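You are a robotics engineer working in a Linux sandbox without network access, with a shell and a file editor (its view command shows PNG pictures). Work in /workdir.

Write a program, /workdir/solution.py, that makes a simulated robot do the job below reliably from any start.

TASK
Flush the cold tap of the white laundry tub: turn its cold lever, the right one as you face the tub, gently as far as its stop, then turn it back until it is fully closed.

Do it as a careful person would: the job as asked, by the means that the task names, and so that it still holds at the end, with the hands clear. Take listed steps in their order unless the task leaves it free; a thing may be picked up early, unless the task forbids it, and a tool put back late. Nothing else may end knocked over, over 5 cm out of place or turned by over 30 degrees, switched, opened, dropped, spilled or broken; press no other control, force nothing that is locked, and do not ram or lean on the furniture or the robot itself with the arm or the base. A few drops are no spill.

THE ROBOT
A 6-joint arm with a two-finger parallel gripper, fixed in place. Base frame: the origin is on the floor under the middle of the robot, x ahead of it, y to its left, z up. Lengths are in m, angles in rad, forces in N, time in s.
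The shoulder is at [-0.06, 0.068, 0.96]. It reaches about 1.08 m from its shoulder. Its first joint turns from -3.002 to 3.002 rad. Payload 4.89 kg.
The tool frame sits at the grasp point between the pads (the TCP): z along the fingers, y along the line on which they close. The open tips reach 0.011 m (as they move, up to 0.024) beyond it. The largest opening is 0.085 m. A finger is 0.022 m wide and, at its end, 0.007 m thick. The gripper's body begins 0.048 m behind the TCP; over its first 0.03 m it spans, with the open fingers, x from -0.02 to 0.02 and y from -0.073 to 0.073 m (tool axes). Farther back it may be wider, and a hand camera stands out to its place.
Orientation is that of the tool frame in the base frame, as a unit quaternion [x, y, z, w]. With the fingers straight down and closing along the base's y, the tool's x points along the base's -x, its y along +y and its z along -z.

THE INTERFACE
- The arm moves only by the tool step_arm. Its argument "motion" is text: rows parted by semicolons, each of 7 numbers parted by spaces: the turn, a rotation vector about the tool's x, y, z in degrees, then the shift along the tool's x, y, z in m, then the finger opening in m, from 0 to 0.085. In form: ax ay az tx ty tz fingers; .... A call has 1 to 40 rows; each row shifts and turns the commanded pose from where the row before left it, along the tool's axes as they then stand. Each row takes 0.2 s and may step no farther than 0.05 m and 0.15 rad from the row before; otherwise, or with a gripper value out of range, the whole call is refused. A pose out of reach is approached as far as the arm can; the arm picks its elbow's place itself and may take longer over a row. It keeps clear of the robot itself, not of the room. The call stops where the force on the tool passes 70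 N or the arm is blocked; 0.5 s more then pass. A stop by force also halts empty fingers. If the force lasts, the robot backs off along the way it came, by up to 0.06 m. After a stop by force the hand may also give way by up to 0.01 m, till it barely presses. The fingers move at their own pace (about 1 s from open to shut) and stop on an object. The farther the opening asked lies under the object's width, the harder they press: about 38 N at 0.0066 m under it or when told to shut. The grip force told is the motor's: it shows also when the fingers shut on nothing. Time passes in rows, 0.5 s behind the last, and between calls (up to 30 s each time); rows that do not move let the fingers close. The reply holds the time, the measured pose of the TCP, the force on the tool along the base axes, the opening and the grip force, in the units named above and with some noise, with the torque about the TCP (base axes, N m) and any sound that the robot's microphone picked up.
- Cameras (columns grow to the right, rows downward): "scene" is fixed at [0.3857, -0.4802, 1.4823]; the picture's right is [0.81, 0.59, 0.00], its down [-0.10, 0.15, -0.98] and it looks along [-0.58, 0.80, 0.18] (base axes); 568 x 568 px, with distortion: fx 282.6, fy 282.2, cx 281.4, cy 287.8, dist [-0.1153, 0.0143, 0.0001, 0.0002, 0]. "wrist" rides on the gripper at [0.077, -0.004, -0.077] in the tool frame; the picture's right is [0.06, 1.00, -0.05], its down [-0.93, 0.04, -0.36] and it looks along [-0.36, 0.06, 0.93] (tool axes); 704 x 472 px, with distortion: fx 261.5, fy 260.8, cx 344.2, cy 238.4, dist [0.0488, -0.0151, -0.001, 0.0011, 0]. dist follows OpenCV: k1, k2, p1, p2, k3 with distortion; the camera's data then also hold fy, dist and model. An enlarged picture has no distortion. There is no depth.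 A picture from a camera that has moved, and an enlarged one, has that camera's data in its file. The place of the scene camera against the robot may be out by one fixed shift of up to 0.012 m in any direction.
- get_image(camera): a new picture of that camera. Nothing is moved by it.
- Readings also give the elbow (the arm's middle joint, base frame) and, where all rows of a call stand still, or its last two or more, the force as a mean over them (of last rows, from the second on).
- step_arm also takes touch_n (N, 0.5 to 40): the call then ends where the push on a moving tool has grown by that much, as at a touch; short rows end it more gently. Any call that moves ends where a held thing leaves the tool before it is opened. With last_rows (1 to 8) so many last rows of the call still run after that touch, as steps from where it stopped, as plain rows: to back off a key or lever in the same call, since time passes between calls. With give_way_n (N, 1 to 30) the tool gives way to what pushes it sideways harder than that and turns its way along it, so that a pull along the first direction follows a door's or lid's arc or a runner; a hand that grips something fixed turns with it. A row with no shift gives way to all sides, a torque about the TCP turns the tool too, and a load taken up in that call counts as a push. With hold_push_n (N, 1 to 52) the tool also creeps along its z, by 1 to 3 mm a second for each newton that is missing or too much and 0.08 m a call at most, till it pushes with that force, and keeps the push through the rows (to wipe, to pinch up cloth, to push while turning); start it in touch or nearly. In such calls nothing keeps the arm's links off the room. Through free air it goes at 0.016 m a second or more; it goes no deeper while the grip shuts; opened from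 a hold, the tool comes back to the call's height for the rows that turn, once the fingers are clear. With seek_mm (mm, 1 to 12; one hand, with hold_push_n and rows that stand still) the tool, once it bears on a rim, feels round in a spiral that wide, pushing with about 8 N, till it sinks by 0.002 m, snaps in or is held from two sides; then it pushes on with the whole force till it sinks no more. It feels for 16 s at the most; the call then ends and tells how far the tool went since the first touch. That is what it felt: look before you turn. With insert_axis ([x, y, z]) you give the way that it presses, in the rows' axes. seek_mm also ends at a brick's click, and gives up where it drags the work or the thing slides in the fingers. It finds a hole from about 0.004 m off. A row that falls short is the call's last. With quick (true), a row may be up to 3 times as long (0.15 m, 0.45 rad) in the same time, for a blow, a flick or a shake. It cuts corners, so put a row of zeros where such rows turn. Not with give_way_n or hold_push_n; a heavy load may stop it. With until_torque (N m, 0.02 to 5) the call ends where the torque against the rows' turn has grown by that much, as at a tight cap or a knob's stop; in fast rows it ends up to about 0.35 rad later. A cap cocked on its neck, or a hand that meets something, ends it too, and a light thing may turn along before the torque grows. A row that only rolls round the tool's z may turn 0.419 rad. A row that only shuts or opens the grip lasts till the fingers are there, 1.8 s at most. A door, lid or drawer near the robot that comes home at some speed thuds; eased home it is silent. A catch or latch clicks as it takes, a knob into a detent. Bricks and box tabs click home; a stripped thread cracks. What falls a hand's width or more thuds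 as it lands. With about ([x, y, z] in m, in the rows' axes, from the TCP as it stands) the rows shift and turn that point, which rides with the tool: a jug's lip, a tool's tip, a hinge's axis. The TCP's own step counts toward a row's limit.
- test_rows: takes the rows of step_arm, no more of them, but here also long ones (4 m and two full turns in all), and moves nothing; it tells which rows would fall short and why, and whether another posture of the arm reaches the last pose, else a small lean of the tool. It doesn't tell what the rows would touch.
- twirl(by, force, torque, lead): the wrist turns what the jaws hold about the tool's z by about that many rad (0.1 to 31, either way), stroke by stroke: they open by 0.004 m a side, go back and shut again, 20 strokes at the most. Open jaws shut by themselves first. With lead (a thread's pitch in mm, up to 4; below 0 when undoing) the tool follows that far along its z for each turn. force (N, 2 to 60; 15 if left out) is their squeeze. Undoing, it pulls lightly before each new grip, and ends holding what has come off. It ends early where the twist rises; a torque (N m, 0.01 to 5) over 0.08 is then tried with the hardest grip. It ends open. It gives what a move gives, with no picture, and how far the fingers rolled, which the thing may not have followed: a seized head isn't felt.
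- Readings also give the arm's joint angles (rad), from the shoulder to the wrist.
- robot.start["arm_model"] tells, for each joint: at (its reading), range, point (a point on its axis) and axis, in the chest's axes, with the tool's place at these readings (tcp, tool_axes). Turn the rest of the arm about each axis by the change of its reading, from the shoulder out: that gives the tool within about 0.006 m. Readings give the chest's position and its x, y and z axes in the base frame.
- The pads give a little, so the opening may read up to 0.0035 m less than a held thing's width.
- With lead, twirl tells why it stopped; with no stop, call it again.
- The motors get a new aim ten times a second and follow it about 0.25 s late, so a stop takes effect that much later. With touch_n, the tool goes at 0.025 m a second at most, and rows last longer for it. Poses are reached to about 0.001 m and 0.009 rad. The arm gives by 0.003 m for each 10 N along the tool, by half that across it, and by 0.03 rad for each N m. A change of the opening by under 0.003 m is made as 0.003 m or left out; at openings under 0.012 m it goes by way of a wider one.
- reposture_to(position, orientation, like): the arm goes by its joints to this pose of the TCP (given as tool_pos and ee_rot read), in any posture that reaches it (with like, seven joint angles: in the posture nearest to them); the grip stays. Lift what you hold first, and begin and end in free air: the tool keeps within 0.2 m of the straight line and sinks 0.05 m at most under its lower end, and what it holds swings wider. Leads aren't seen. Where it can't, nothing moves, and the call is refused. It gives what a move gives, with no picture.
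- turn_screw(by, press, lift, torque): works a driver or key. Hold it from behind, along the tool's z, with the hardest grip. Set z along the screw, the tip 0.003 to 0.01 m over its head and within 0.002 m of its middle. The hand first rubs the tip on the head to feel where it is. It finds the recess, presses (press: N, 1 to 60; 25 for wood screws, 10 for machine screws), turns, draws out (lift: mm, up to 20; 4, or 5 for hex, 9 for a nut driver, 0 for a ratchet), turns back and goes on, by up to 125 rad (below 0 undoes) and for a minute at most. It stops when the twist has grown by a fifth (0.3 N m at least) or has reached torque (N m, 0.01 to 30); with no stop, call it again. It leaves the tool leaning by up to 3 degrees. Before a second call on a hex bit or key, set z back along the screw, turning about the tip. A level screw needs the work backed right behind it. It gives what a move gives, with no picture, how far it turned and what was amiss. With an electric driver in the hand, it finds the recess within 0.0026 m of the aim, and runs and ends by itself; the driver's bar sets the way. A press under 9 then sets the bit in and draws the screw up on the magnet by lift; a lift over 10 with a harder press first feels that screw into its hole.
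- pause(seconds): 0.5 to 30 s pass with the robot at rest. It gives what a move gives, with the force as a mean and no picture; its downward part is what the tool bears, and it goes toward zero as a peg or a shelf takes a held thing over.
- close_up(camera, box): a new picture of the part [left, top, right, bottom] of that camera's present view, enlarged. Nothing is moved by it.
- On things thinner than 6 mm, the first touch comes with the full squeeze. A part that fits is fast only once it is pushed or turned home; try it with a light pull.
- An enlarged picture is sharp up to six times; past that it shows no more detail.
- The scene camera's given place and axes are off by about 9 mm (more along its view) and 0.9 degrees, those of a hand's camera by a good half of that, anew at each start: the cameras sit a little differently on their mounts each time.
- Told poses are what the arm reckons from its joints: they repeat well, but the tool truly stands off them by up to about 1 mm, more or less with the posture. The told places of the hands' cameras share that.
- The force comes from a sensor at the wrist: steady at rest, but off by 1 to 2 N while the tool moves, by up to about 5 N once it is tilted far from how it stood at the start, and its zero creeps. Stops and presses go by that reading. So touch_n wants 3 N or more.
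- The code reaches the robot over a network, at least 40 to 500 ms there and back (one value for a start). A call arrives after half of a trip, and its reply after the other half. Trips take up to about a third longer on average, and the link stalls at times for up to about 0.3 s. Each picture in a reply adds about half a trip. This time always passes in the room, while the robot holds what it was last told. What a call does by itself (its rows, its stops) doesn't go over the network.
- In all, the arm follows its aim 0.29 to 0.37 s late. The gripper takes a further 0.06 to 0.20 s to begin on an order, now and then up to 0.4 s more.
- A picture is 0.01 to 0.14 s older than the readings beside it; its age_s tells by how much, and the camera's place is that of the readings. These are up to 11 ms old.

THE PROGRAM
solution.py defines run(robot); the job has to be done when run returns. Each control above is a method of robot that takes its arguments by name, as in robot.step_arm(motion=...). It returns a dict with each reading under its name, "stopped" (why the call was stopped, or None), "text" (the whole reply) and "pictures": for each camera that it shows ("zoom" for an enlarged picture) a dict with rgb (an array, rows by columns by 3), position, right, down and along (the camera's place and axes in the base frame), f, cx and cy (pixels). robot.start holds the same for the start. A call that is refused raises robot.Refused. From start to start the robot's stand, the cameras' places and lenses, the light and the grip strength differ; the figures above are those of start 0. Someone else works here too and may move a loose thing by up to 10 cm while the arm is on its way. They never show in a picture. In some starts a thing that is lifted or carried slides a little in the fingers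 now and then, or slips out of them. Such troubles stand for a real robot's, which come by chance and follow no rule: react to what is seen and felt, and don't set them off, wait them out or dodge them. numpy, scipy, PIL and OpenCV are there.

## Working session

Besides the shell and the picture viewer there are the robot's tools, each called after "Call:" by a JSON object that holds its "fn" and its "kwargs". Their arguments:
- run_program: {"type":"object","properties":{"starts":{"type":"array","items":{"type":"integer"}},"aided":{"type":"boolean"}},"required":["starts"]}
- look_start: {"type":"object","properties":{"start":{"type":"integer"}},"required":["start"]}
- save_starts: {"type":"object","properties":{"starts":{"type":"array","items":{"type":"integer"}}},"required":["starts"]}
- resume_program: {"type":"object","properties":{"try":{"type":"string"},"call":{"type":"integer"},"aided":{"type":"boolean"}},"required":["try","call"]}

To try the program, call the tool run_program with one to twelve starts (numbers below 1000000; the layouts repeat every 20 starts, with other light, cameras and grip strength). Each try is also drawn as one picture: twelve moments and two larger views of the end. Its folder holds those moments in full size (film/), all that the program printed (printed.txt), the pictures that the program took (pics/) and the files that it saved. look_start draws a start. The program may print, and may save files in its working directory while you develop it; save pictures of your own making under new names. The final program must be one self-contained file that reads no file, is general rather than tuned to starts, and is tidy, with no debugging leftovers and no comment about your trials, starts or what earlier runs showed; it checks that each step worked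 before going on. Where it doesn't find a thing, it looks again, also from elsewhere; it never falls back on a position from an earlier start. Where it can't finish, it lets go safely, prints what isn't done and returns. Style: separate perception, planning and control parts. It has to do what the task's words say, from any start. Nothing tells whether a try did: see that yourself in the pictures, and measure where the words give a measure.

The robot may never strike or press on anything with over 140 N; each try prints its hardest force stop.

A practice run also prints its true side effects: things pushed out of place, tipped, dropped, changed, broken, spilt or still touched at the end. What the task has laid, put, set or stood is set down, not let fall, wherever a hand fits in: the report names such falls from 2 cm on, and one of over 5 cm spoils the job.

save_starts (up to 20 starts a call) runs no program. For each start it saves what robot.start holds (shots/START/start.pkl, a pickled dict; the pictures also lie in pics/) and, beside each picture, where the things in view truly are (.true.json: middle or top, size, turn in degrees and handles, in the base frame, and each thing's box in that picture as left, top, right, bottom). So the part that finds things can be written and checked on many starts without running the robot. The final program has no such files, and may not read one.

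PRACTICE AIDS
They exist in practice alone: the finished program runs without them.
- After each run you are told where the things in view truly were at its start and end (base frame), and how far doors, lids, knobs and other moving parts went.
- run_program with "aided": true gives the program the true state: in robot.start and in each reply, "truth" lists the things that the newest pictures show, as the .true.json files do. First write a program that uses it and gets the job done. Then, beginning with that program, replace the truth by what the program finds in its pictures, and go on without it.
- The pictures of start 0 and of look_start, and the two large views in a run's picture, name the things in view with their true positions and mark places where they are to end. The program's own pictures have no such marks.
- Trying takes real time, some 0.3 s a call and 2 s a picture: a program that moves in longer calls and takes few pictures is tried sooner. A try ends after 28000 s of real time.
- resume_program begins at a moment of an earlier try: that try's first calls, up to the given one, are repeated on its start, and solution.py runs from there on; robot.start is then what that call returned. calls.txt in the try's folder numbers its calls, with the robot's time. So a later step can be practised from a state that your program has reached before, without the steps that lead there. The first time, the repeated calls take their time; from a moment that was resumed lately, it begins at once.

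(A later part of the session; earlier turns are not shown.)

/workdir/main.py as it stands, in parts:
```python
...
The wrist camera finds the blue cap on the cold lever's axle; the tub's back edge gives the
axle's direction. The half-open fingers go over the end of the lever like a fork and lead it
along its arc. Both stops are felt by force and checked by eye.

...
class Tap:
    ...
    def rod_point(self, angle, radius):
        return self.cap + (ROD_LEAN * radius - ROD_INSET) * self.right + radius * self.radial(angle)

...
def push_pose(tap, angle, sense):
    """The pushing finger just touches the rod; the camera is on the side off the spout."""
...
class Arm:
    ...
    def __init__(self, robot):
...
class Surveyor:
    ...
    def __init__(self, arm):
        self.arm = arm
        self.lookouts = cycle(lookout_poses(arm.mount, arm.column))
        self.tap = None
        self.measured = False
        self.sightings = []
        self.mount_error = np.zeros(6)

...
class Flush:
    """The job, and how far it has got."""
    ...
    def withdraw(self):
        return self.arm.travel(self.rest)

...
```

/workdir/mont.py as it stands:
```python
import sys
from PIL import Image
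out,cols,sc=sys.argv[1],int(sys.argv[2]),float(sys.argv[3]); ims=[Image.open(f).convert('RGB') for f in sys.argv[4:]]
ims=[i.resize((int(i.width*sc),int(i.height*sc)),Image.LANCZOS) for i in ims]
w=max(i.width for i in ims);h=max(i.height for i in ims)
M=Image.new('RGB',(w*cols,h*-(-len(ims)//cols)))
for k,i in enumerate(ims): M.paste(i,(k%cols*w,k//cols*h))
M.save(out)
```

```bash
cd /workdir && sed -n '/^# Planning/,$p' main.py; python -m pyflakes main.py 2>&1 | head; awk 'length>100' main.py; ls runs/011_start113/pics | grep png | tr '\n' ' '
```

```text
# Planning (a pose is the TCP's position and the tool's axes as the columns of a matrix)
# ----------------------------------------------------------------------------------------------

REACH = 1.1
# Drawn-in places on the robot's working side: bearing and radius about its first joint, height.
REST = (92, 0.49, 1.17)
# Such places for the camera, each with the bearing along which it looks for the tap.
LOOKOUTS = (((92, 0.46, 1.15), 90), ((102, 0.49, 1.12), 80),
            ((100, 0.49, 1.18), 120), ((87, 0.45, 1.13), 115),
            ((94, 0.47, 1.18), 65), ((104, 0.49, 1.12), 60))
LOOKOUT_DIP = 0.55  # rad
# Camera places from the cap (right, front, up), each with a roll about the line of sight.
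INSPECTIONS = (((0.20, 0.20, 0.12), 0), ((0.10, 0.23, 0.15), 45), ((0.17, 0.17, 0.15), -30),
               ((0.21, 0.13, 0.20), -90), ((0.13, 0.15, 0.21), -90))

FORK_WIDTH = 0.042
FORK_REACH = 0.022         # of the fingertips beyond the TCP, at that width
FORK_OVERLAP = 0.016       # of the pushing finger with the end of the rod
FORK_TILTS = (28.0, 57.0)  # the hand's tilt at SHUT and OPEN: clear of the wall and the tub's rim
FORK_LEAN = 0.21           # rad, away from the spout
FORK_LIFT = 0.055          # along the rod, to be clear of it


def straight_path(start, goal, step=0.03, turn=0.11):
    shift, rotvec = goal[0] - start[0], turn_between(start[1], goal[1])
    count = int(max(np.linalg.norm(shift) / step, np.linalg.norm(rotvec) / turn)) + 1
    return [(start[0] + share * shift, start[1] @ rotation(share * rotvec))
            for share in np.arange(1, count + 1) / count]


def bowed(path, column, bow):
    """The path with its middle moved away from the robot's column by `bow`."""
    swell = bow * np.sin(np.pi * np.arange(1, len(path) + 1) / len(path))
    return [(position + out * unit((position - column) * (1, 1, 0)), axes)
            for (position, axes), out in zip(path, swell)]


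def place_about(column, bearing, radius, height):
    return column + radius * heading(bearing) + height * UP


def camera_pose(mount, eye, gaze, roll):
    """The tool's pose that has the camera look from `eye`; at no roll it is under the hand."""
    along = unit(gaze)
    down = rotation(np.radians(roll) * along) @ unit(UP - along[2] * along)
    axes = np.column_stack([np.cross(down, along), down, along]) @ mount[1].T
    return eye - axes @ mount[0], axes


def lookout_poses(mount, column):
    return [camera_pose(mount, place_about(column, *place),
                        heading(bearing) - np.tan(LOOKOUT_DIP) * UP, 0)
            for place, bearing in LOOKOUTS]


def inspection_poses(mount, tap):
    target = tap.cap + ROD_LENGTH / 2 * UP
    poses = []
    for offset, roll in INSPECTIONS:
        eye = tap.cap + np.array(offset) @ [tap.right, tap.front, UP]
        poses.append(camera_pose(mount, eye, target - eye, roll))
    return poses


def pushing_tip(sense):
    """The tip of the finger that opens (sense 1) or closes (sense -1), in tool axes."""
    return np.array([0.0, -sense * FORK_WIDTH / 2, FORK_REACH])


def push_pose(tap, angle, sense):
    """The pushing finger just touches the rod; the camera is on the side off the spout."""
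    tilt = np.interp(angle, (SHUT, OPEN), FORK_TILTS)
    z = -unit(tap.radial(tilt) + np.tan(FORK_LEAN) * tap.right)
    y = unit(np.cross(z, tap.right))
    axes = np.column_stack([np.cross(y, z), y, z])
    gap = ROD_RADII[1] + FORK_OVERLAP * max(sense * np.tan(np.radians(tilt - angle)), 0.0)
    tip = tap.rod_point(angle, ROD_LENGTH - FORK_OVERLAP) - sense * gap * tap.radial(angle + 90)
    return tip - axes @ pushing_tip(sense), axes


def push_arc(tap, start, end, sense, step=2.0):
    count = int(abs(end - start) / step) + 1
    return [push_pose(tap, angle, sense) for angle in np.linspace(start, end, count + 1)[1:]]


def straddle_pose(tap, angle, lift=0.0):
    """The rod's end stands free between the fingers."""
    (opening, axes), (closing, _) = push_pose(tap, angle, 1), push_pose(tap, angle, -1)
    return (opening + closing) / 2 + tap.rod_point(angle, lift) - tap.rod_point(angle, 0.0), axes


def pushed_angle(tap, pose, sense):
    """The angle of a lever that lies against the pushing finger in this pose."""
    tip = pose[0] + pose[1] @ pushing_tip(sense)
    pad = tip - FORK_OVERLAP * pose[1][:, 2]
    half_rod = np.degrees(ROD_RADII[1] / ROD_LENGTH)
    return sense * (max(sense * tap.angle_of(tip), sense * tap.angle_of(pad)) + half_rod)


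# ----------------------------------------------------------------------------------------------
# Control
# ----------------------------------------------------------------------------------------------

ATTEMPTS = 3
STRIDE, INCH = 5.0, 1.0  # degrees a step: far from a stop, and near it
STOP_ZONE = 8.0          # a stop is expected within so many degrees of where it is due
SLACK = 6.0              # degrees after which the finger surely has the lever moving
STOP_RISE = 0.4          # N m over the lever's drag that tell a stop
JAM_RISE = 1.2           # the same far from a stop, or before the lever is under way
MAX_TORQUE = 4.4         # N m
MAX_LAG = 30.0           # degrees by which the yielding arm may trail its command
BUMP = 6.0               # N, where nothing is to be touched
SLOW_STEP = 0.003        # m a row, near the lever
SHUT_TOLERANCE = 3.0     # degrees, as seen


class Arm:
    """Checked motions in the base frame, and the wrist camera."""

    def __init__(self, robot):
        self.robot = robot
        self.reading = robot.start
        self.opening = min(robot.start["opening"], 0.085)
        self.aim = position, axes = self.pose
        first_joint = np.array(robot.start["arm_model"]["point"][0]) @ robot.start["chest axes"]
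        self.column = (robot.start["chest position"] + first_joint) * (1, 1, 0)
        view = View.of(robot.start["pictures"]["wrist"], axes)
        self.mount = axes.T @ (view.position - position), axes.T @ view.axes
        self.picture_size = view.rgb.shape[:2]

    @property
    def pose(self):
        return (np.array(self.reading["tool_pos"]),
                Rotation.from_quat(self.reading["ee_rot"]).as_matrix())

    @property
    def load(self):
        """The force on the tool and the torque about the TCP, as two rows."""
        force = self.reading.get("mean force", self.reading["force"])
        return np.array([force, self.reading["torque"]])

    def look(self):
        picture = self.robot.get_image(camera="wrist")["pictures"]["wrist"]
        return View.of(picture, self.pose[1])

    def look_closely(self):
        """The middle of the camera's view, enlarged twice."""
        height, width = self.picture_size
        box = [width // 4, height // 4, 3 * width // 4, 3 * height // 4]
        picture = self.robot.close_up(camera="wrist", box=box)["pictures"]["zoom"]
        return View.of(picture, self.pose[1])

    def rows(self, path):
        """The path as steps from the commanded pose."""
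        rows = []
        for (position, axes), (goal, goal_axes) in zip([self.aim] + path, path):
            numbers = [*np.degrees(turn_between(axes, goal_axes)),
                       *(axes.T @ (goal - position)), self.opening]
            rows.append(" ".join(f"{number:.5f}" for number in numbers))
        return "; ".join(rows)

    def drive(self, path, **guards):
        """Command the path and settle; under load the hand lags. False if the call was stopped."""
        self.reading = self.robot.step_arm(motion=self.rows(path + path[-1:] * 2), **guards)
        self.aim = self.pose if self.reading["stopped"] else path[-1]
        return not self.reading["stopped"]

    def follow(self, path, **guards):
        """Go along a free path; tell whether its end was reached."""
        position, axes = path[-1]
        return (self.drive(path, **guards) and np.linalg.norm(position - self.pose[0]) < 0.008
                and np.linalg.norm(turn_between(axes, self.pose[1])) < 0.05)

    def travel(self, goal):
        """Go through free air, as close to the robot's own body as the arm can pass."""
        self.aim = self.pose
        for bow in (-0.01, 0.0, 0.025, 0.05):
            path = bowed(straight_path(self.aim, goal), self.column, bow)
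            if "would fall short" not in self.robot.test_rows(motion=self.rows(path))["text"]:
                return self.follow(path)
        return False

    def feel_way_to(self, goal):
        return self.follow(straight_path(self.aim, goal, SLOW_STEP), touch_n=BUMP)

    def set_opening(self, opening):
        self.opening = opening
        return self.drive([self.aim] * 4) and abs(self.reading["opening"] - opening) < 0.004


class Surveyor:
    """Takes the camera round and keeps what it has learned about the tap."""

    def __init__(self, arm):
        self.arm = arm
        self.lookouts = cycle(lookout_poses(arm.mount, arm.column))
        self.tap = None
        self.measured = False
        self.sightings = []
        self.mount_error = np.zeros(6)

    def search(self):
        """Look about until two views show a blue cap of the right size over a white deck."""
        earlier = []
        for pose in islice(self.lookouts, len(LOOKOUTS)):
            if not self.arm.travel(pose):
                continue
            spots = blue_spots(self.arm.look_closely())
            for pair in product(spots, earlier):
                cap = triangulate(pair)
                if (np.linalg.norm((cap - self.arm.column)[:2]) < REACH
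                        and all(spot.fits_cap_at(cap, self.mount_error, 0.006) for spot in pair)):
                    self.tap = align_with_deck([spot.view for spot in pair], cap, range(360))
                    if self.tap:
                        self.sightings = list(pair)
                        return
            earlier += spots
        raise Trouble("the cold lever's blue cap was not found")

    def inspect(self):
        """Measure the tap from close by, after a search if need be; return the lever's angle."""
        if not self.measured:
            self.search()
        views = []
        for pose in inspection_poses(self.arm.mount, self.tap):
            if self.arm.travel(pose):
                views.append(self.arm.look_closely())
                self.sightings += [spot for spot in blue_spots(views[-1])
                                   if spot.fits_cap_at(self.tap.cap, self.mount_error, 0.04)][:1]
        if len(views) < 3:
            raise Trouble("the camera cannot be brought near the tap")
        cap, mount_error = fit_cap_and_mount(self.sightings)
        views = [view.remounted(mount_error) for view in views]
        bearing = np.degrees(np.arctan2(self.tap.right[1], self.tap.right[0]))
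        tap = align_with_deck(views, cap, bearing + np.arange(-6, 6, 0.25))
        if tap is None:
            raise Trouble("the tub's back edge cannot be made out")
        angle = lever_angle(views, tap)
        if angle is None:
            raise Trouble("the cold lever cannot be made out")
        self.tap, self.mount_error, self.measured = tap, mount_error, True
        return angle

    def sees_lever_open(self):
        """Whether the lever shows at its open stop, from where the hand is."""
        angle = lever_angle([self.arm.look().remounted(self.mount_error)], self.tap)
        return angle is not None and abs(angle - OPEN) < STOP_ZONE


class Fork:
    """The fingers as a fork over the end of the lever, and the lever's angle as they feel it."""

    def __init__(self, arm):
        self.arm = arm
        self.tap = self.angle = self.free_load = None
        self.drag = np.inf

    def approach(self, tap, angle):
        self.tap, self.angle = tap, angle
        if not (self.arm.set_opening(FORK_WIDTH)
                and self.arm.travel(straddle_pose(tap, angle, FORK_LIFT))):
            raise Trouble("the hand cannot get over the lever")

    def engage(self):
        if not self.arm.feel_way_to(straddle_pose(self.tap, self.angle)):
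            raise Trouble("the fingers met something on their way over the lever")

    def torque(self):
        """The torque that the hand puts on the axle, positive where it opens the tap."""
        force, torque = self.free_load - self.arm.load
        return (torque + np.cross(self.arm.pose[0] - self.tap.cap, force)) @ self.tap.right

    def turn_to_stop(self, stop):
        """Push the lever toward SHUT or OPEN until it stalls; tell whether that was its stop.

        The arm gives under load, so the commanded angle (`lead`) runs ahead of the lever.
        """
        sense = 1 if stop == OPEN else -1
        start = lead = self.angle
        drags, stalled = [], False
        self.free_load = self.arm.load
        going = self.arm.drive(
            straight_path(self.arm.aim, push_pose(self.tap, lead, sense), SLOW_STEP))
        while going and not stalled and sense * (self.angle - stop) < STOP_ZONE:
            step = np.clip(sense * (stop - self.angle) - STOP_ZONE, INCH, STRIDE)
            driven = self.arm.drive(push_arc(self.tap, lead, lead + sense * step, sense))
            lead += sense * step
            before, self.angle = self.angle, pushed_angle(self.tap, self.arm.pose, sense)
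            torque = sense * self.torque()
            if sense * (self.angle - before) < step / 2:
                stalled = torque > self.drag + (STOP_RISE if drags and step == INCH else JAM_RISE)
            elif sense * (self.angle - start) > SLACK:
                drags.append(torque)
                self.drag = np.median(drags[-5:])
            going = driven and torque < MAX_TORQUE and abs(lead - self.angle) < MAX_LAG
        self.ease_off(sense)
        return stalled and abs(self.angle - stop) < STOP_ZONE

    def ease_off(self, sense):
        """Take the load off the lever and leave it free between the fingers."""
        unloaded = push_pose(self.tap, self.angle, sense)
        self.arm.drive(straight_path(self.arm.aim, unloaded, SLOW_STEP)
                       + straight_path(unloaded, straddle_pose(self.tap, self.angle), SLOW_STEP))

    def release(self):
        """Draw the fingers off along the rod."""
        clear = straddle_pose(self.tap, self.angle, FORK_LIFT)
        if not any(self.arm.feel_way_to(clear) for _ in range(3)):
            raise Trouble("the fingers do not come off the lever freely")


class Flush:
    """The job, and how far it has got."""

    def __init__(self, robot):
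        self.arm = Arm(robot)
        self.surveyor = Surveyor(self.arm)
        self.fork = Fork(self.arm)
        self.rest = place_about(self.arm.column, *REST), self.arm.pose[1]
        self.opened = self.closed = False

    def withdraw(self):
        return self.arm.travel(self.rest)

    def attempt(self):
        """Do what is left of the job; the lever is turned back even if it did not open fully."""
        angle = self.surveyor.inspect()
        self.fork.approach(self.surveyor.tap, angle)
        self.closed = False
        try:
            self.fork.engage()
            if not self.opened:
                self.opened = self.fork.turn_to_stop(OPEN) and self.surveyor.sees_lever_open()
            seated = self.fork.turn_to_stop(SHUT)
        finally:
            self.fork.release()
        self.closed = seated and abs(self.surveyor.inspect() - SHUT) < SHUT_TOLERANCE


def run(robot):
    job = Flush(robot)
    job.withdraw()
    for _ in range(ATTEMPTS):
        try:
            job.attempt()
        except (Trouble, robot.Refused) as trouble:
            print(f"Setback: {trouble}.")
        if job.opened and job.closed:
            print("The cold lever was turned to its stop and is closed again.")
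            break
    if not job.opened:
        print("Not done: the cold lever is not known to have reached its open stop.")
    if not job.closed:
        print("Not done: the cold tap is not known to be fully closed.")
    if not job.withdraw():
        print("Not done: the hand could not be drawn back from the tub.")
python3.13: No module named pyflakes
000_scene.png 000_wrist.png 006_zoom.png 009_zoom.png 013_zoom.png 016_zoom.png 020_zoom.png 023_zoom.png 027_zoom.png 077_wrist.png 120_zoom.png 123_zoom.png 127_zoom.png 130_zoom.png 133_zoom.png 
```

```bash
cd /workdir && python - <<'EOF'
s=open('main.py').read()
s=s.replace('''    job = Flush(robot)
    job.withdraw()
''','''    job = Flush(robot)
    if not job.withdraw():
        print("Setback: the arm could not be drawn in; the search begins where it stands.")
''')
s=s.replace('''    def __init__(self, arm):
        self.arm = arm
        self.tap = self.angle = self.free_load = None
        self.drag = np.inf
''','''    def __init__(self, arm):
        self.arm = arm
        self.tap = self.angle = self.free_load = None
        self.drag = np.inf  # N m that keep the lever moving, once that has been felt
''')
s=s.replace('''    (opening, axes), (closing, _) = push_pose(tap, angle, 1), push_pose(tap, angle, -1)
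    return (opening + closing) / 2 + tap.rod_point(angle, lift) - tap.rod_point(angle, 0.0), axes
''','''    (to_open, axes), (to_close, _) = push_pose(tap, angle, 1), push_pose(tap, angle, -1)
    outward = tap.rod_point(angle, lift) - tap.rod_point(angle, 0.0)
    return (to_open + to_close) / 2 + outward, axes
''')
s=s.replace('''axle's direction. The half-open fingers go over the end of the lever like a fork and lead it
along its arc. Both stops are felt by force and checked by eye.''','''axle's direction. The half-open fingers go over the end of the lever like a fork; one pushes it
open along its arc and the other pushes it back. Both stops are felt, then checked by eye.''')
open('main.py','w').write(s)
EOF
cp main.py solution.py && python -m py_compile solution.py && P=runs/011_start113/pics && python mont.py chk113.png 3 0.7 $P/013_zoom.png $P/077_wrist.png $P/120_zoom.png
```

```text
(no output)
```

View /workdir/chk113.png

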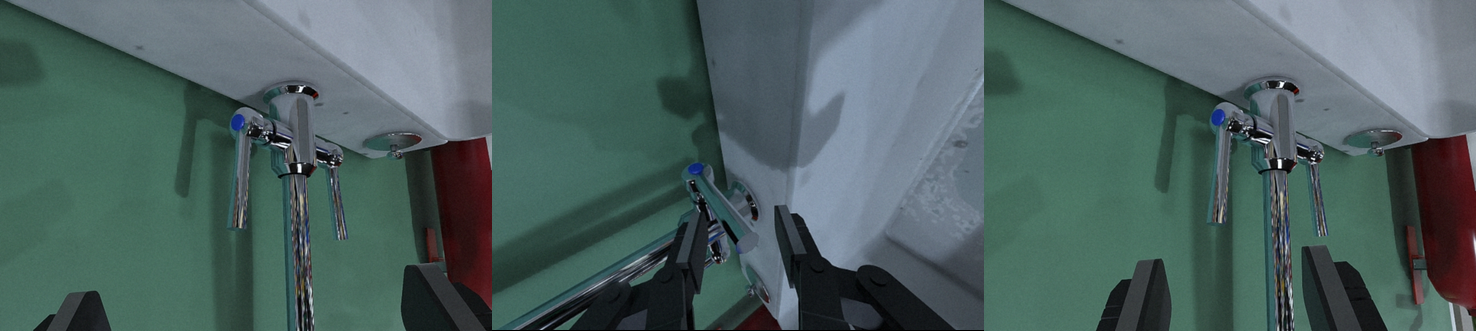

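Call:
{"fn": "run_program", "kwargs": {"starts": [41000,52301,63402,74503,85604,96705,107806,218907,320008,431109,542210,653311]}}

```text
start 41000: the program ran to its end; ended at 151 s after 103 calls; force stops 0; side effects: none; picture: runs/013_start41000/film.png
truly, at the start (base frame, m): cold tap middle [0.172, 0.832, 0.933], turned to -0.0 degrees (shut 0.0, open 85.0); tap spout middle [0.072, 0.827, 1.133], turned to 0.0 degrees (shut 0.0, open 60.0); first aid cabinet door middle [0.534, 0.3, 1.432], turned to 0.0 degrees (shut 0.0, open 105.0)
truly, at the end (base frame, m): cold tap middle [0.172, 0.832, 0.933], turned to -0.0 degrees (shut 0.0, open 85.0); tap spout middle [0.072, 0.827, 1.133], turned to 0.0 degrees (shut 0.0, open 60.0)
truly, parts that move: cold tap turns from 0 (shut) to 85 (open) degrees: -0 at the start, -0 to 85 on the way, -0 at the end; tap spout turns from 0 (shut) to 60 (open) degrees: 0 at the start, 0 to 0 on the way, 0 at the end; first aid cabinet door turns from 0 (shut) to 105 (open) degrees: 0 at the start, 0 to 0 on the way, 0 at the end; hot tap turns from 0 (shut) to 85 (open) degrees: 0 at the start, 0 to 0 on the way, 0 at the end
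The cold lever was turned to its stop and is closed again.

start 52301: the program ran to its end; ended at 157 s after 108 calls; force stops 0; side effects: none; picture: runs/013_start52301/film.png
truly, at the start (base frame, m): cold tap middle [0.015, 0.814, 0.933], turned to -0.0 degrees (shut 0.0, open 85.0); hand towel middle [0.423, 0.382, 0.894], its own corners [[0.522, 0.295, 0.767], [0.34, 0.478, 0.77], [0.333, 0.465, 0.775], [0.51, 0.291, 0.778]], 8% lying open; first aid cabinet door middle [0.417, 0.312, 1.432], turned to 0.0 degrees (shut 0.0, open 105.0)
truly, at the end (base frame, m): cold tap middle [0.015, 0.814, 0.933], turned to -0.0 degrees (shut 0.0, open 85.0); tap spout middle [-0.085, 0.801, 1.133], turned to -0.0 degrees (shut 0.0, open 60.0)
truly, parts that move: cold tap turns from 0 (shut) to 85 (open) degrees: -0 at the start, -0 to 85 on the way, -0 at the end; first aid cabinet door turns from 0 (shut) to 105 (open) degrees: 0 at the start, 0 to 0 on the way, 0 at the end; tap spout turns from 0 (shut) to 60 (open) degrees: 0 at the start, 0 to 0 on the way, -0 at the end; hot tap turns from 0 (shut) to 85 (open) degrees: 0 at the start, 0 to 0 on the way, 0 at the end
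The cold lever was turned to its stop and is closed again.

start 63402: the program ran to its end; ended at 195 s after 110 calls; force stops 0; side effects: none; picture: runs/013_start63402/film.png
truly, at the start (base frame, m): cold tap middle [0.003, 0.836, 0.94], turned to -0.0 degrees (shut 0.0, open 85.0)
truly, at the end (base frame, m): cold tap middle [0.003, 0.836, 0.94], turned to -0.0 degrees (shut 0.0, open 85.0); tap spout middle [-0.097, 0.824, 1.14], turned to -0.0 degrees (shut 0.0, open 60.0); soap dispenser push pad middle [-0.072, 0.85, 1.322], slid to -0.0 (shut 0.0, open 0.012)
truly, parts that move: cold tap turns from 0 (shut) to 85 (open) degrees: -0 at the start, -0 to 85 on the way, -0 at the end; tap spout turns from 0 (shut) to 60 (open) degrees: 0 at the start, 0 to 0 on the way, -0 at the end; soap dispenser push pad slides from 0 (shut) to 12 (open) mm: -0 at the start, -0 to -0 on the way, -0 at the end; hot tap turns from 0 (shut) to 85 (open) degrees: 0 at the start, 0 to 0 on the way, 0 at the end
The cold lever was turned to its stop and is closed again.

start 74503: the program ran to its end; ended at 181 s after 117 calls; force stops 0; side effects: none; picture: runs/013_start74503/film.png
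truly, at the start (base frame, m): cold tap middle [0.011, 0.863, 0.933], turned to -0.0 degrees (shut 0.0, open 85.0); tap spout middle [-0.089, 0.851, 1.132], turned to 0.0 degrees (shut 0.0, open 60.0)
truly, at the end (base frame, m): cold tap middle [0.011, 0.863, 0.933], turned to -0.0 degrees (shut 0.0, open 85.0); tap spout middle [-0.089, 0.851, 1.132], turned to -0.0 degrees (shut 0.0, open 60.0)
truly, parts that move: cold tap turns from 0 (shut) to 85 (open) degrees: -0 at the start, -0 to 85 on the way, -0 at the end; tap spout turns from 0 (shut) to 60 (open) degrees: 0 at the start, 0 to 0 on the way, -0 at the end; hot tap turns from 0 (shut) to 85 (open) degrees: 0 at the start, 0 to 0 on the way, 0 at the end
The cold lever was turned to its stop and is closed again.

start 85604: the program ran to its end; ended at 197 s after 111 calls; force stops 0; side effects: none; picture: runs/013_start85604/film.png
truly, at the start (base frame, m): cold tap middle [0.027, 0.812, 0.934], turned to -0.0 degrees (shut 0.0, open 85.0); first aid cabinet door middle [0.436, 0.316, 1.433], turned to 0.0 degrees (shut 0.0, open 105.0); hand towel middle [0.441, 0.386, 0.895], its own corners [[0.541, 0.299, 0.767], [0.356, 0.48, 0.771], [0.349, 0.467, 0.776], [0.529, 0.296, 0.779]], 8% lying open
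truly, at the end (base frame, m): cold tap middle [0.027, 0.812, 0.934], turned to -0.0 degrees (shut 0.0, open 85.0); tap spout middle [-0.073, 0.798, 1.133], turned to 0.0 degrees (shut 0.0, open 60.0); soap dispenser push pad middle [-0.048, 0.825, 1.315], slid to -0.0 (shut 0.0, open 0.012)
truly, parts that move: cold tap turns from 0 (shut) to 85 (open) degrees: -0 at the start, -0 to 85 on the way, -0 at the end; first aid cabinet door turns from 0 (shut) to 105 (open) degrees: 0 at the start, 0 to 0 on the way, 0 at the end; tap spout turns from 0 (shut) to 60 (open) degrees: 0 at the start, 0 to 0 on the way, 0 at the end; soap dispenser push pad slides from 0 (shut) to 12 (open) mm: -0 at the start, -0 to -0 on the way, -0 at the end; hot tap turns from 0 (shut) to 85 (open) degrees: 0 at the start, 0 to 0 on the way, 0 at the end
The cold lever was turned to its stop and is closed again.

start 96705: the program ran to its end; ended at 177 s after 116 calls; force stops 0; side effects: none; picture: runs/013_start96705/film.png
truly, at the start (base frame, m): cold tap middle [0.119, 0.828, 0.924], turned to -0.0 degrees (shut 0.0, open 85.0); hand towel middle [0.467, 0.347, 0.885], its own corners [[0.553, 0.247, 0.758], [0.397, 0.452, 0.761], [0.388, 0.44, 0.766], [0.541, 0.245, 0.769]], 8% lying open; first aid cabinet door middle [0.452, 0.278, 1.423], turned to 0.0 degrees (shut 0.0, open 105.0)
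truly, at the end (base frame, m): cold tap middle [0.119, 0.828, 0.924], turned to -0.0 degrees (shut 0.0, open 85.0); tap spout middle [0.018, 0.829, 1.123], turned to -0.0 degrees (shut 0.0, open 60.0)
truly, parts that move: cold tap turns from 0 (shut) to 85 (open) degrees: -0 at the start, -0 to 85 on the way, -0 at the end; first aid cabinet door turns from 0 (shut) to 105 (open) degrees: 0 at the start, 0 to 0 on the way, 0 at the end; tap spout turns from 0 (shut) to 60 (open) degrees: 0 at the start, 0 to 0 on the way, -0 at the end; hot tap turns from 0 (shut) to 85 (open) degrees: 0 at the start, 0 to 0 on the way, 0 at the end
The cold lever was turned to its stop and is closed again.

start 107806: the program ran to its end; ended at 192 s after 107 calls; force stops 0; side effects: none; picture: runs/013_start107806/film.png
truly, at the start (base frame, m): cold tap middle [0.195, 0.807, 0.928], turned to -0.0 degrees (shut 0.0, open 85.0); hand towel middle [0.535, 0.32, 0.889], its own corners [[0.62, 0.219, 0.761], [0.467, 0.427, 0.765], [0.458, 0.415, 0.77], [0.608, 0.217, 0.773]], 8% lying open; first aid cabinet door middle [0.519, 0.252, 1.427], turned to 0.0 degrees (shut 0.0, open 105.0); tap spout middle [0.094, 0.809, 1.127], turned to 0.0 degrees (shut 0.0, open 60.0)
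truly, at the end (base frame, m): cold tap middle [0.195, 0.807, 0.928], turned to -0.0 degrees (shut 0.0, open 85.0); tap spout middle [0.094, 0.809, 1.127], turned to -0.0 degrees (shut 0.0, open 60.0)
truly, parts that move: cold tap turns from 0 (shut) to 85 (open) degrees: -0 at the start, -0 to 85 on the way, -0 at the end; first aid cabinet door turns from 0 (shut) to 105 (open) degrees: 0 at the start, 0 to 0 on the way, 0 at the end; tap spout turns from 0 (shut) to 60 (open) degrees: 0 at the start, 0 to 0 on the way, -0 at the end; hot tap turns from 0 (shut) to 85 (open) degrees: 0 at the start, 0 to 0 on the way, 0 at the end
The cold lever was turned to its stop and is closed again.

start 218907: the program ran to its end; ended at 165 s after 109 calls; force stops 0; side effects: none; picture: runs/013_start218907/film.png
truly, at the start (base frame, m): cold tap middle [-0.04, 0.834, 0.934], turned to -0.0 degrees (shut 0.0, open 85.0); tap spout middle [-0.138, 0.812, 1.133], turned to 0.0 degrees (shut 0.0, open 60.0)
truly, at the end (base frame, m): cold tap middle [-0.04, 0.834, 0.934], turned to -0.0 degrees (shut 0.0, open 85.0); tap spout middle [-0.138, 0.812, 1.133], turned to -0.0 degrees (shut 0.0, open 60.0)
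truly, parts that move: cold tap turns from 0 (shut) to 85 (open) degrees: -0 at the start, -0 to 85 on the way, -0 at the end; tap spout turns from 0 (shut) to 60 (open) degrees: 0 at the start, 0 to 0 on the way, -0 at the end; hot tap turns from 0 (shut) to 85 (open) degrees: 0 at the start, 0 to 0 on the way, 0 at the end
The cold lever was turned to its stop and is closed again.

start 320008: the program ran to its end; ended at 177 s after 108 calls; force stops 0; side effects: none; picture: runs/013_start320008/film.png
truly, at the start (base frame, m): cold tap middle [0.078, 0.833, 0.93], turned to -0.0 degrees (shut 0.0, open 85.0); tap spout middle [-0.022, 0.821, 1.129], turned to 0.0 degrees (shut 0.0, open 60.0); soap dispenser push pad middle [0.004, 0.848, 1.311], slid to -0.0 (shut 0.0, open 0.012)
truly, at the end (base frame, m): cold tap middle [0.078, 0.833, 0.93], turned to -0.0 degrees (shut 0.0, open 85.0); tap spout middle [-0.022, 0.821, 1.129], turned to 0.0 degrees (shut 0.0, open 60.0); soap dispenser push pad middle [0.004, 0.848, 1.311], slid to -0.0 (shut 0.0, open 0.012)
truly, parts that move: cold tap turns from 0 (shut) to 85 (open) degrees: -0 at the start, -0 to 85 on the way, -0 at the end; tap spout turns from 0 (shut) to 60 (open) degrees: 0 at the start, 0 to 0 on the way, 0 at the end; soap dispenser push pad slides from 0 (shut) to 12 (open) mm: -0 at the start, -0 to -0 on the way, -0 at the end; hot tap turns from 0 (shut) to 85 (open) degrees: 0 at the start, 0 to 0 on the way, 0 at the end
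The cold lever was turned to its stop and is closed again.

start 431109: the program ran to its end; ended at 157 s after 107 calls; force stops 0; side effects: none; picture: runs/013_start431109/film.png
truly, at the start (base frame, m): cold tap middle [0.0, 0.785, 0.94], turned to -0.0 degrees (shut 0.0, open 85.0); tap spout middle [-0.099, 0.766, 1.14], turned to 0.0 degrees (shut 0.0, open 60.0); soap dispenser push pad middle [-0.075, 0.795, 1.322], slid to -0.0 (shut 0.0, open 0.012)
truly, at the end (base frame, m): cold tap middle [0.0, 0.785, 0.94], turned to -0.0 degrees (shut 0.0, open 85.0); tap spout middle [-0.099, 0.766, 1.14], turned to -0.0 degrees (shut 0.0, open 60.0)
truly, parts that move: cold tap turns from 0 (shut) to 85 (open) degrees: -0 at the start, -0 to 85 on the way, -0 at the end; tap spout turns from 0 (shut) to 60 (open) degrees: 0 at the start, 0 to 0 on the way, -0 at the end; soap dispenser push pad slides from 0 (shut) to 12 (open) mm: -0 at the start, -0 to -0 on the way, -0 at the end; hot tap turns from 0 (shut) to 85 (open) degrees: 0 at the start, 0 to 0 on the way, 0 at the end
The cold lever was turned to its stop and is closed again.

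start 542210: the program ran to its end; ended at 195 s after 113 calls; force stops 0; side effects: none; picture: runs/013_start542210/film.png
truly, at the start (base frame, m): cold tap middle [0.098, 0.869, 0.923], turned to -0.0 degrees (shut 0.0, open 85.0); tap spout middle [-0.003, 0.865, 1.122], turned to 0.0 degrees (shut 0.0, open 60.0)
truly, at the end (base frame, m): cold tap middle [0.098, 0.869, 0.923], turned to -0.0 degrees (shut 0.0, open 85.0); tap spout middle [-0.003, 0.865, 1.122], turned to 0.0 degrees (shut 0.0, open 60.0); soap dispenser push pad middle [0.025, 0.89, 1.304], slid to -0.0 (shut 0.0, open 0.012)
truly, parts that move: cold tap turns from 0 (shut) to 85 (open) degrees: -0 at the start, -0 to 85 on the way, -0 at the end; tap spout turns from 0 (shut) to 60 (open) degrees: 0 at the start, 0 to 0 on the way, 0 at the end; soap dispenser push pad slides from 0 (shut) to 12 (open) mm: -0 at the start, -0 to -0 on the way, -0 at the end; hot tap turns from 0 (shut) to 85 (open) degrees: 0 at the start, 0 to 0 on the way, 0 at the end
The cold lever was turned to its stop and is closed again.

start 653311: the program ran to its end; ended at 151 s after 104 calls; force stops 0; side effects: none; picture: runs/013_start653311/film.png
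truly, at the start (base frame, m): cold tap middle [0.022, 0.789, 0.925], turned to -0.0 degrees (shut 0.0, open 85.0); hand towel middle [0.455, 0.382, 0.886], its own corners [[0.559, 0.301, 0.758], [0.366, 0.472, 0.761], [0.36, 0.459, 0.767], [0.547, 0.296, 0.77]], 8% lying open; tap spout middle [-0.077, 0.77, 1.124], turned to 0.0 degrees (shut 0.0, open 60.0); first aid cabinet door middle [0.453, 0.312, 1.424], turned to 0.0 degrees (shut 0.0, open 105.0)
truly, at the end (base frame, m): cold tap middle [0.022, 0.789, 0.925], turned to -0.0 degrees (shut 0.0, open 85.0); tap spout middle [-0.077, 0.77, 1.124], turned to -0.0 degrees (shut 0.0, open 60.0)
truly, parts that move: cold tap turns from 0 (shut) to 85 (open) degrees: -0 at the start, -0 to 85 on the way, -0 at the end; tap spout turns from 0 (shut) to 60 (open) degrees: 0 at the start, 0 to 0 on the way, -0 at the end; first aid cabinet door turns from 0 (shut) to 105 (open) degrees: 0 at the start, 0 to 0 on the way, 0 at the end; hot tap turns from 0 (shut) to 85 (open) degrees: 0 at the start, 0 to 0 on the way, 0 at the end
The cold lever was turned to its stop and is closed again.
```

Call:
{"fn": "run_program", "kwargs": {"starts": [764412,875513,986614,17715,28816,39917,151018,262119,373202,484314,595416,706519]}}

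```text
start 764412: the program ran to its end; ended at 189 s after 103 calls; force stops 0; side effects: none; picture: runs/014_start764412/film.png
truly, at the start (base frame, m): cold tap middle [0.094, 0.816, 0.931], turned to -0.0 degrees (shut 0.0, open 85.0); tap spout middle [-0.007, 0.809, 1.13], turned to 0.0 degrees (shut 0.0, open 60.0)
truly, at the end (base frame, m): cold tap middle [0.094, 0.816, 0.931], turned to -0.0 degrees (shut 0.0, open 85.0); tap spout middle [-0.007, 0.809, 1.13], turned to -0.0 degrees (shut 0.0, open 60.0); soap dispenser push pad middle [0.02, 0.835, 1.312], slid to -0.0 (shut 0.0, open 0.012)
truly, parts that move: cold tap turns from 0 (shut) to 85 (open) degrees: -0 at the start, -0 to 85 on the way, -0 at the end; tap spout turns from 0 (shut) to 60 (open) degrees: 0 at the start, 0 to 0 on the way, -0 at the end; soap dispenser push pad slides from 0 (shut) to 12 (open) mm: -0 at the start, -0 to -0 on the way, -0 at the end; hot tap turns from 0 (shut) to 85 (open) degrees: 0 at the start, 0 to 0 on the way, 0 at the end
The cold lever was turned to its stop and is closed again.

start 875513: the program ran to its end; ended at 175 s after 108 calls; force stops 0; side effects: none; picture: runs/014_start875513/film.png
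truly, at the start (base frame, m): cold tap middle [0.053, 0.87, 0.932], turned to 0.0 degrees (shut 0.0, open 85.0)
truly, at the end (base frame, m): cold tap middle [0.053, 0.87, 0.932], turned to -0.0 degrees (shut 0.0, open 85.0); tap spout middle [-0.046, 0.855, 1.131], turned to 0.0 degrees (shut 0.0, open 60.0); soap dispenser push pad middle [-0.022, 0.882, 1.313], slid to -0.0 (shut 0.0, open 0.012)
truly, parts that move: cold tap turns from 0 (shut) to 85 (open) degrees: 0 at the start, 0 to 85 on the way, -0 at the end; tap spout turns from 0 (shut) to 60 (open) degrees: 0 at the start, 0 to 0 on the way, 0 at the end; soap dispenser push pad slides from 0 (shut) to 12 (open) mm: -0 at the start, -0 to -0 on the way, -0 at the end; hot tap turns from 0 (shut) to 85 (open) degrees: 0 at the start, 0 to 0 on the way, 0 at the end
The cold lever was turned to its stop and is closed again.

start 986614: the program ran to its end; ended at 171 s after 106 calls; force stops 0; side effects: none; picture: runs/014_start986614/film.png
truly, at the start (base frame, m): cold tap middle [0.1, 0.827, 0.928], turned to -0.0 degrees (shut 0.0, open 85.0)
truly, at the end (base frame, m): cold tap middle [0.1, 0.827, 0.928], turned to -0.0 degrees (shut 0.0, open 85.0); tap spout middle [-0.001, 0.823, 1.127], turned to -0.0 degrees (shut 0.0, open 60.0); soap dispenser push pad middle [0.027, 0.847, 1.309], slid to -0.0 (shut 0.0, open 0.012)
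truly, parts that move: cold tap turns from 0 (shut) to 85 (open) degrees: -0 at the start, -0 to 85 on the way, -0 at the end; tap spout turns from 0 (shut) to 60 (open) degrees: 0 at the start, 0 to 0 on the way, -0 at the end; soap dispenser push pad slides from 0 (shut) to 12 (open) mm: -0 at the start, -0 to -0 on the way, -0 at the end; hot tap turns from 0 (shut) to 85 (open) degrees: 0 at the start, 0 to 0 on the way, 0 at the end
The cold lever was turned to its stop and is closed again.

start 17715: the program ran to its end; ended at 184 s after 111 calls; force stops 0; side effects: none; picture: runs/014_start17715/film.png
truly, at the start (base frame, m): cold tap middle [0.109, 0.838, 0.936], turned to -0.0 degrees (shut 0.0, open 85.0); tap spout middle [0.008, 0.833, 1.136], turned to 0.0 degrees (shut 0.0, open 60.0)
truly, at the end (base frame, m): cold tap middle [0.109, 0.838, 0.936], turned to -0.0 degrees (shut 0.0, open 85.0); tap spout middle [0.008, 0.833, 1.136], turned to -0.0 degrees (shut 0.0, open 60.0)
truly, parts that move: cold tap turns from 0 (shut) to 85 (open) degrees: -0 at the start, -0 to 85 on the way, -0 at the end; tap spout turns from 0 (shut) to 60 (open) degrees: 0 at the start, 0 to 0 on the way, -0 at the end; hot tap turns from 0 (shut) to 85 (open) degrees: 0 at the start, 0 to 0 on the way, 0 at the end
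The cold lever was turned to its stop and is closed again.

start 28816: the program ran to its end; ended at 201 s after 106 calls; force stops 0; side effects: none; picture: runs/014_start28816/film.png
truly, at the start (base frame, m): cold tap middle [0.095, 0.804, 0.934], turned to 0.0 degrees (shut 0.0, open 85.0); first aid cabinet door middle [0.491, 0.298, 1.433], turned to 0.0 degrees (shut 0.0, open 105.0); hand towel middle [0.498, 0.367, 0.896], its own corners [[0.596, 0.279, 0.768], [0.416, 0.464, 0.771], [0.409, 0.451, 0.776], [0.584, 0.276, 0.779]], 8% lying open
truly, at the end (base frame, m): cold tap middle [0.095, 0.804, 0.934], turned to -0.0 degrees (shut 0.0, open 85.0); tap spout middle [-0.005, 0.792, 1.134], turned to -0.0 degrees (shut 0.0, open 60.0)
truly, parts that move: cold tap turns from 0 (shut) to 85 (open) degrees: 0 at the start, 0 to 85 on the way, -0 at the end; first aid cabinet door turns from 0 (shut) to 105 (open) degrees: 0 at the start, 0 to 0 on the way, 0 at the end; tap spout turns from 0 (shut) to 60 (open) degrees: 0 at the start, 0 to 0 on the way, -0 at the end; soap dispenser push pad slides from 0 (shut) to 12 (open) mm: -0 at the start, -0 to -0 on the way, -0 at the end; hot tap turns from 0 (shut) to 85 (open) degrees: 0 at the start, 0 to 0 on the way, 0 at the end
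The cold lever was turned to its stop and is closed again.

start 39917: the program ran to its end; ended at 179 s after 106 calls; force stops 0; side effects: none; picture: runs/014_start39917/film.png
truly, at the start (base frame, m): cold tap middle [0.113, 0.812, 0.93], turned to -0.0 degrees (shut 0.0, open 85.0); first aid cabinet door middle [0.465, 0.273, 1.429], turned to 0.0 degrees (shut 0.0, open 105.0); hand towel middle [0.478, 0.342, 0.892], its own corners [[0.568, 0.245, 0.764], [0.404, 0.445, 0.767], [0.396, 0.433, 0.772], [0.555, 0.243, 0.775]], 8% lying open
truly, at the end (base frame, m): cold tap middle [0.113, 0.812, 0.93], turned to -0.0 degrees (shut 0.0, open 85.0); tap spout middle [0.013, 0.808, 1.13], turned to -0.0 degrees (shut 0.0, open 60.0); soap dispenser push pad middle [0.041, 0.833, 1.312], slid to -0.0 (shut 0.0, open 0.012)
truly, parts that move: cold tap turns from 0 (shut) to 85 (open) degrees: -0 at the start, -0 to 85 on the way, -0 at the end; first aid cabinet door turns from 0 (shut) to 105 (open) degrees: 0 at the start, 0 to 0 on the way, 0 at the end; tap spout turns from 0 (shut) to 60 (open) degrees: 0 at the start, 0 to 0 on the way, -0 at the end; hot tap turns from 0 (shut) to 85 (open) degrees: 0 at the start, 0 to 0 on the way, 0 at the end; soap dispenser push pad slides from 0 (shut) to 12 (open) mm: -0 at the start, -0 to -0 on the way, -0 at the end
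The cold lever was turned to its stop and is closed again.

start 151018: the program ran to its end; ended at 162 s after 107 calls; force stops 0; side effects: none; picture: runs/014_start151018/film.png
truly, at the start (base frame, m): cold tap middle [0.128, 0.846, 0.93], turned to -0.0 degrees (shut 0.0, open 85.0); tap spout middle [0.028, 0.842, 1.13], turned to 0.0 degrees (shut 0.0, open 60.0); soap dispenser push pad middle [0.055, 0.866, 1.312], slid to -0.0 (shut 0.0, open 0.012); hot tap middle [0.044, 0.941, 0.93], turned to 0.0 degrees (shut 0.0, open 85.0)
truly, at the end (base frame, m): cold tap middle [0.128, 0.846, 0.93], turned to -0.0 degrees (shut 0.0, open 85.0); tap spout middle [0.028, 0.842, 1.13], turned to -0.0 degrees (shut 0.0, open 60.0); soap dispenser push pad middle [0.055, 0.866, 1.312], slid to -0.0 (shut 0.0, open 0.012)
truly, parts that move: cold tap turns from 0 (shut) to 85 (open) degrees: -0 at the start, -0 to 85 on the way, -0 at the end; tap spout turns from 0 (shut) to 60 (open) degrees: 0 at the start, 0 to 0 on the way, -0 at the end; soap dispenser push pad slides from 0 (shut) to 12 (open) mm: -0 at the start, -0 to -0 on the way, -0 at the end; hot tap turns from 0 (shut) to 85 (open) degrees: 0 at the start, 0 to 0 on the way, 0 at the end
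The cold lever was turned to its stop and is closed again.

start 262119: the program ran to its end; ended at 204 s after 122 calls; force stops 0; side effects: none; picture: runs/014_start262119/film.png
truly, at the start (base frame, m): cold tap middle [0.076, 0.8, 0.939], turned to -0.0 degrees (shut 0.0, open 85.0); tap spout middle [-0.024, 0.788, 1.138], turned to 0.0 degrees (shut 0.0, open 60.0)
truly, at the end (base frame, m): cold tap middle [0.076, 0.8, 0.939], turned to -0.0 degrees (shut 0.0, open 85.0); tap spout middle [-0.024, 0.788, 1.138], turned to -0.0 degrees (shut 0.0, open 60.0)
truly, parts that move: cold tap turns from 0 (shut) to 85 (open) degrees: -0 at the start, -0 to 85 on the way, -0 at the end; tap spout turns from 0 (shut) to 60 (open) degrees: 0 at the start, 0 to 0 on the way, -0 at the end; hot tap turns from 0 (shut) to 85 (open) degrees: 0 at the start, 0 to 0 on the way, 0 at the end
The cold lever was turned to its stop and is closed again.

start 373202: the program ran to its end; ended at 176 s after 107 calls; force stops 0; side effects: none; picture: runs/014_start373202/film.png
truly, at the start (base frame, m): cold tap middle [0.003, 0.836, 0.94], turned to -0.0 degrees (shut 0.0, open 85.0); first aid cabinet door middle [0.402, 0.332, 1.439], turned to 0.0 degrees (shut 0.0, open 105.0); hand towel middle [0.409, 0.402, 0.902], its own corners [[0.506, 0.313, 0.774], [0.326, 0.498, 0.777], [0.318, 0.485, 0.782], [0.495, 0.31, 0.785]], 8% lying open
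truly, at the end (base frame, m): cold tap middle [0.003, 0.836, 0.94], turned to -0.0 degrees (shut 0.0, open 85.0); tap spout middle [-0.097, 0.824, 1.14], turned to -0.0 degrees (shut 0.0, open 60.0)
truly, parts that move: cold tap turns from 0 (shut) to 85 (open) degrees: -0 at the start, -0 to 85 on the way, -0 at the end; first aid cabinet door turns from 0 (shut) to 105 (open) degrees: 0 at the start, 0 to 0 on the way, 0 at the end; tap spout turns from 0 (shut) to 60 (open) degrees: 0 at the start, 0 to 0 on the way, -0 at the end; hot tap turns from 0 (shut) to 85 (open) degrees: 0 at the start, 0 to 0 on the way, 0 at the end
The cold lever was turned to its stop and is closed again.

start 484314: the program ran to its end; ended at 207 s after 112 calls; force stops 0; side effects: none; picture: runs/014_start484314/film.png
truly, at the start (base frame, m): cold tap middle [0.1, 0.827, 0.928], turned to 0.0 degrees (shut 0.0, open 85.0); first aid cabinet door middle [0.453, 0.289, 1.427], turned to 0.0 degrees (shut 0.0, open 105.0); hand towel middle [0.466, 0.358, 0.889], its own corners [[0.555, 0.261, 0.761], [0.391, 0.461, 0.765], [0.383, 0.448, 0.77], [0.543, 0.259, 0.773]], 8% lying open
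truly, at the end (base frame, m): cold tap middle [0.1, 0.827, 0.928], turned to -0.0 degrees (shut 0.0, open 85.0); tap spout middle [-0.001, 0.823, 1.127], turned to -0.0 degrees (shut 0.0, open 60.0)
truly, parts that move: cold tap turns from 0 (shut) to 85 (open) degrees: 0 at the start, 0 to 85 on the way, -0 at the end; first aid cabinet door turns from 0 (shut) to 105 (open) degrees: 0 at the start, 0 to 0 on the way, 0 at the end; tap spout turns from 0 (shut) to 60 (open) degrees: 0 at the start, 0 to 0 on the way, -0 at the end; soap dispenser push pad slides from 0 (shut) to 12 (open) mm: -0 at the start, -0 to -0 on the way, -0 at the end; hot tap turns from 0 (shut) to 85 (open) degrees: 0 at the start, 0 to 0 on the way, 0 at the end
The cold lever was turned to its stop and is closed again.

start 595416: the program ran to its end; ended at 209 s after 105 calls; force stops 0; side effects: none; picture: runs/014_start595416/film.png
truly, at the start (base frame, m): cold tap middle [0.095, 0.804, 0.934], turned to -0.0 degrees (shut 0.0, open 85.0); hand towel middle [0.498, 0.367, 0.896], its own corners [[0.596, 0.279, 0.768], [0.416, 0.464, 0.771], [0.409, 0.451, 0.776], [0.584, 0.276, 0.779]], 8% lying open; first aid cabinet door middle [0.491, 0.298, 1.433], turned to 0.0 degrees (shut 0.0, open 105.0)
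truly, at the end (base frame, m): cold tap middle [0.095, 0.804, 0.934], turned to -0.0 degrees (shut 0.0, open 85.0); tap spout middle [-0.005, 0.792, 1.134], turned to -0.0 degrees (shut 0.0, open 60.0); soap dispenser push pad middle [0.02, 0.819, 1.316], slid to -0.0 (shut 0.0, open 0.012)
truly, parts that move: cold tap turns from 0 (shut) to 85 (open) degrees: -0 at the start, -0 to 85 on the way, -0 at the end; first aid cabinet door turns from 0 (shut) to 105 (open) degrees: 0 at the start, 0 to 0 on the way, 0 at the end; tap spout turns from 0 (shut) to 60 (open) degrees: 0 at the start, 0 to 0 on the way, -0 at the end; soap dispenser push pad slides from 0 (shut) to 12 (open) mm: -0 at the start, -0 to -0 on the way, -0 at the end; hot tap turns from 0 (shut) to 85 (open) degrees: 0 at the start, 0 to 0 on the way, 0 at the end
The cold lever was turned to its stop and is closed again.

start 706519: the program ran to its end; ended at 183 s after 118 calls; force stops 0; side effects: none; picture: runs/014_start706519/film.png
truly, at the start (base frame, m): cold tap middle [0.076, 0.8, 0.939], turned to -0.0 degrees (shut 0.0, open 85.0)
truly, at the end (base frame, m): cold tap middle [0.076, 0.8, 0.939], turned to -0.0 degrees (shut 0.0, open 85.0); tap spout middle [-0.024, 0.788, 1.138], turned to 0.0 degrees (shut 0.0, open 60.0); soap dispenser push pad middle [0.002, 0.814, 1.32], slid to -0.0 (shut 0.0, open 0.012)
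truly, parts that move: cold tap turns from 0 (shut) to 85 (open) degrees: -0 at the start, -0 to 85 on the way, -0 at the end; tap spout turns from 0 (shut) to 60 (open) degrees: 0 at the start, 0 to 0 on the way, 0 at the end; soap dispenser push pad slides from 0 (shut) to 12 (open) mm: -0 at the start, -0 to -0 on the way, -0 at the end; hot tap turns from 0 (shut) to 85 (open) degrees: 0 at the start, 0 to 0 on the way, 0 at the end
The cold lever was turned to its stop and is closed again.
```

```bash
cd /workdir && cmp solution.py runs/014_start706519/solution.py && echo same && grep -nE "open\(|pickle|hook|TODO|runs/|start [0-9]" solution.py; python - <<'EOF'
import glob,cv2,numpy as np
for d in sorted(glob.glob('runs/01[34]_*')):
    z=sorted(glob.glob(d+'/pics/*zoom.png'));B=[]
    for f in z[-10:]:
        b,g,r=cv2.split(cv2.GaussianBlur(cv2.imread(f).astype(np.float32),(0,0),2));B.append(((b-np.maximum(r,g))/(b+20)).max())
    print(d[9:],'lookouts',len(z)-10,'min peak blueness %.2f'%min(B),end=' | ')
EOF
```

```text
same
477:    def sees_lever_open(self):
566:                self.opened = self.fork.turn_to_stop(OPEN) and self.surveyor.sees_lever_open()
start107806 lookouts 2 min peak blueness 0.46 | start218907 lookouts 2 min peak blueness 0.45 | start320008 lookouts 2 min peak blueness 0.47 | start41000 lookouts 2 min peak blueness 0.58 | start431109 lookouts 2 min peak blueness 0.47 | start52301 lookouts 2 min peak blueness 0.57 | start542210 lookouts 2 min peak blueness 0.47 | start63402 lookouts 2 min peak blueness 0.48 | start653311 lookouts 2 min peak blueness 0.56 | start74503 lookouts 2 min peak blueness 0.47 | start85604 lookouts 2 min peak blueness 0.47 | start96705 lookouts 2 min peak blueness 0.48 | start151018 lookouts 2 min peak blueness 0.43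 | start17715 lookouts 2 min peak blueness 0.46 | start262119 lookouts 2 min peak blueness 0.47 | start28816 lookouts 2 min peak blueness 0.60 | start373202 lookouts 2 min peak blueness 0.59 | start39917 lookouts 2 min peak blueness 0.42 | start484314 lookouts 2 min peak blueness 0.51 | start595416 lookouts 2 min peak blueness 0.50 | start706519 lookouts 2 min peak blueness 0.48 | start764412 lookouts 2 min peak blueness 0.50 | start875513 lookouts 2 min peak blueness 0.51 | start986614 lookouts 2 min peak blueness 0.52 | 
```

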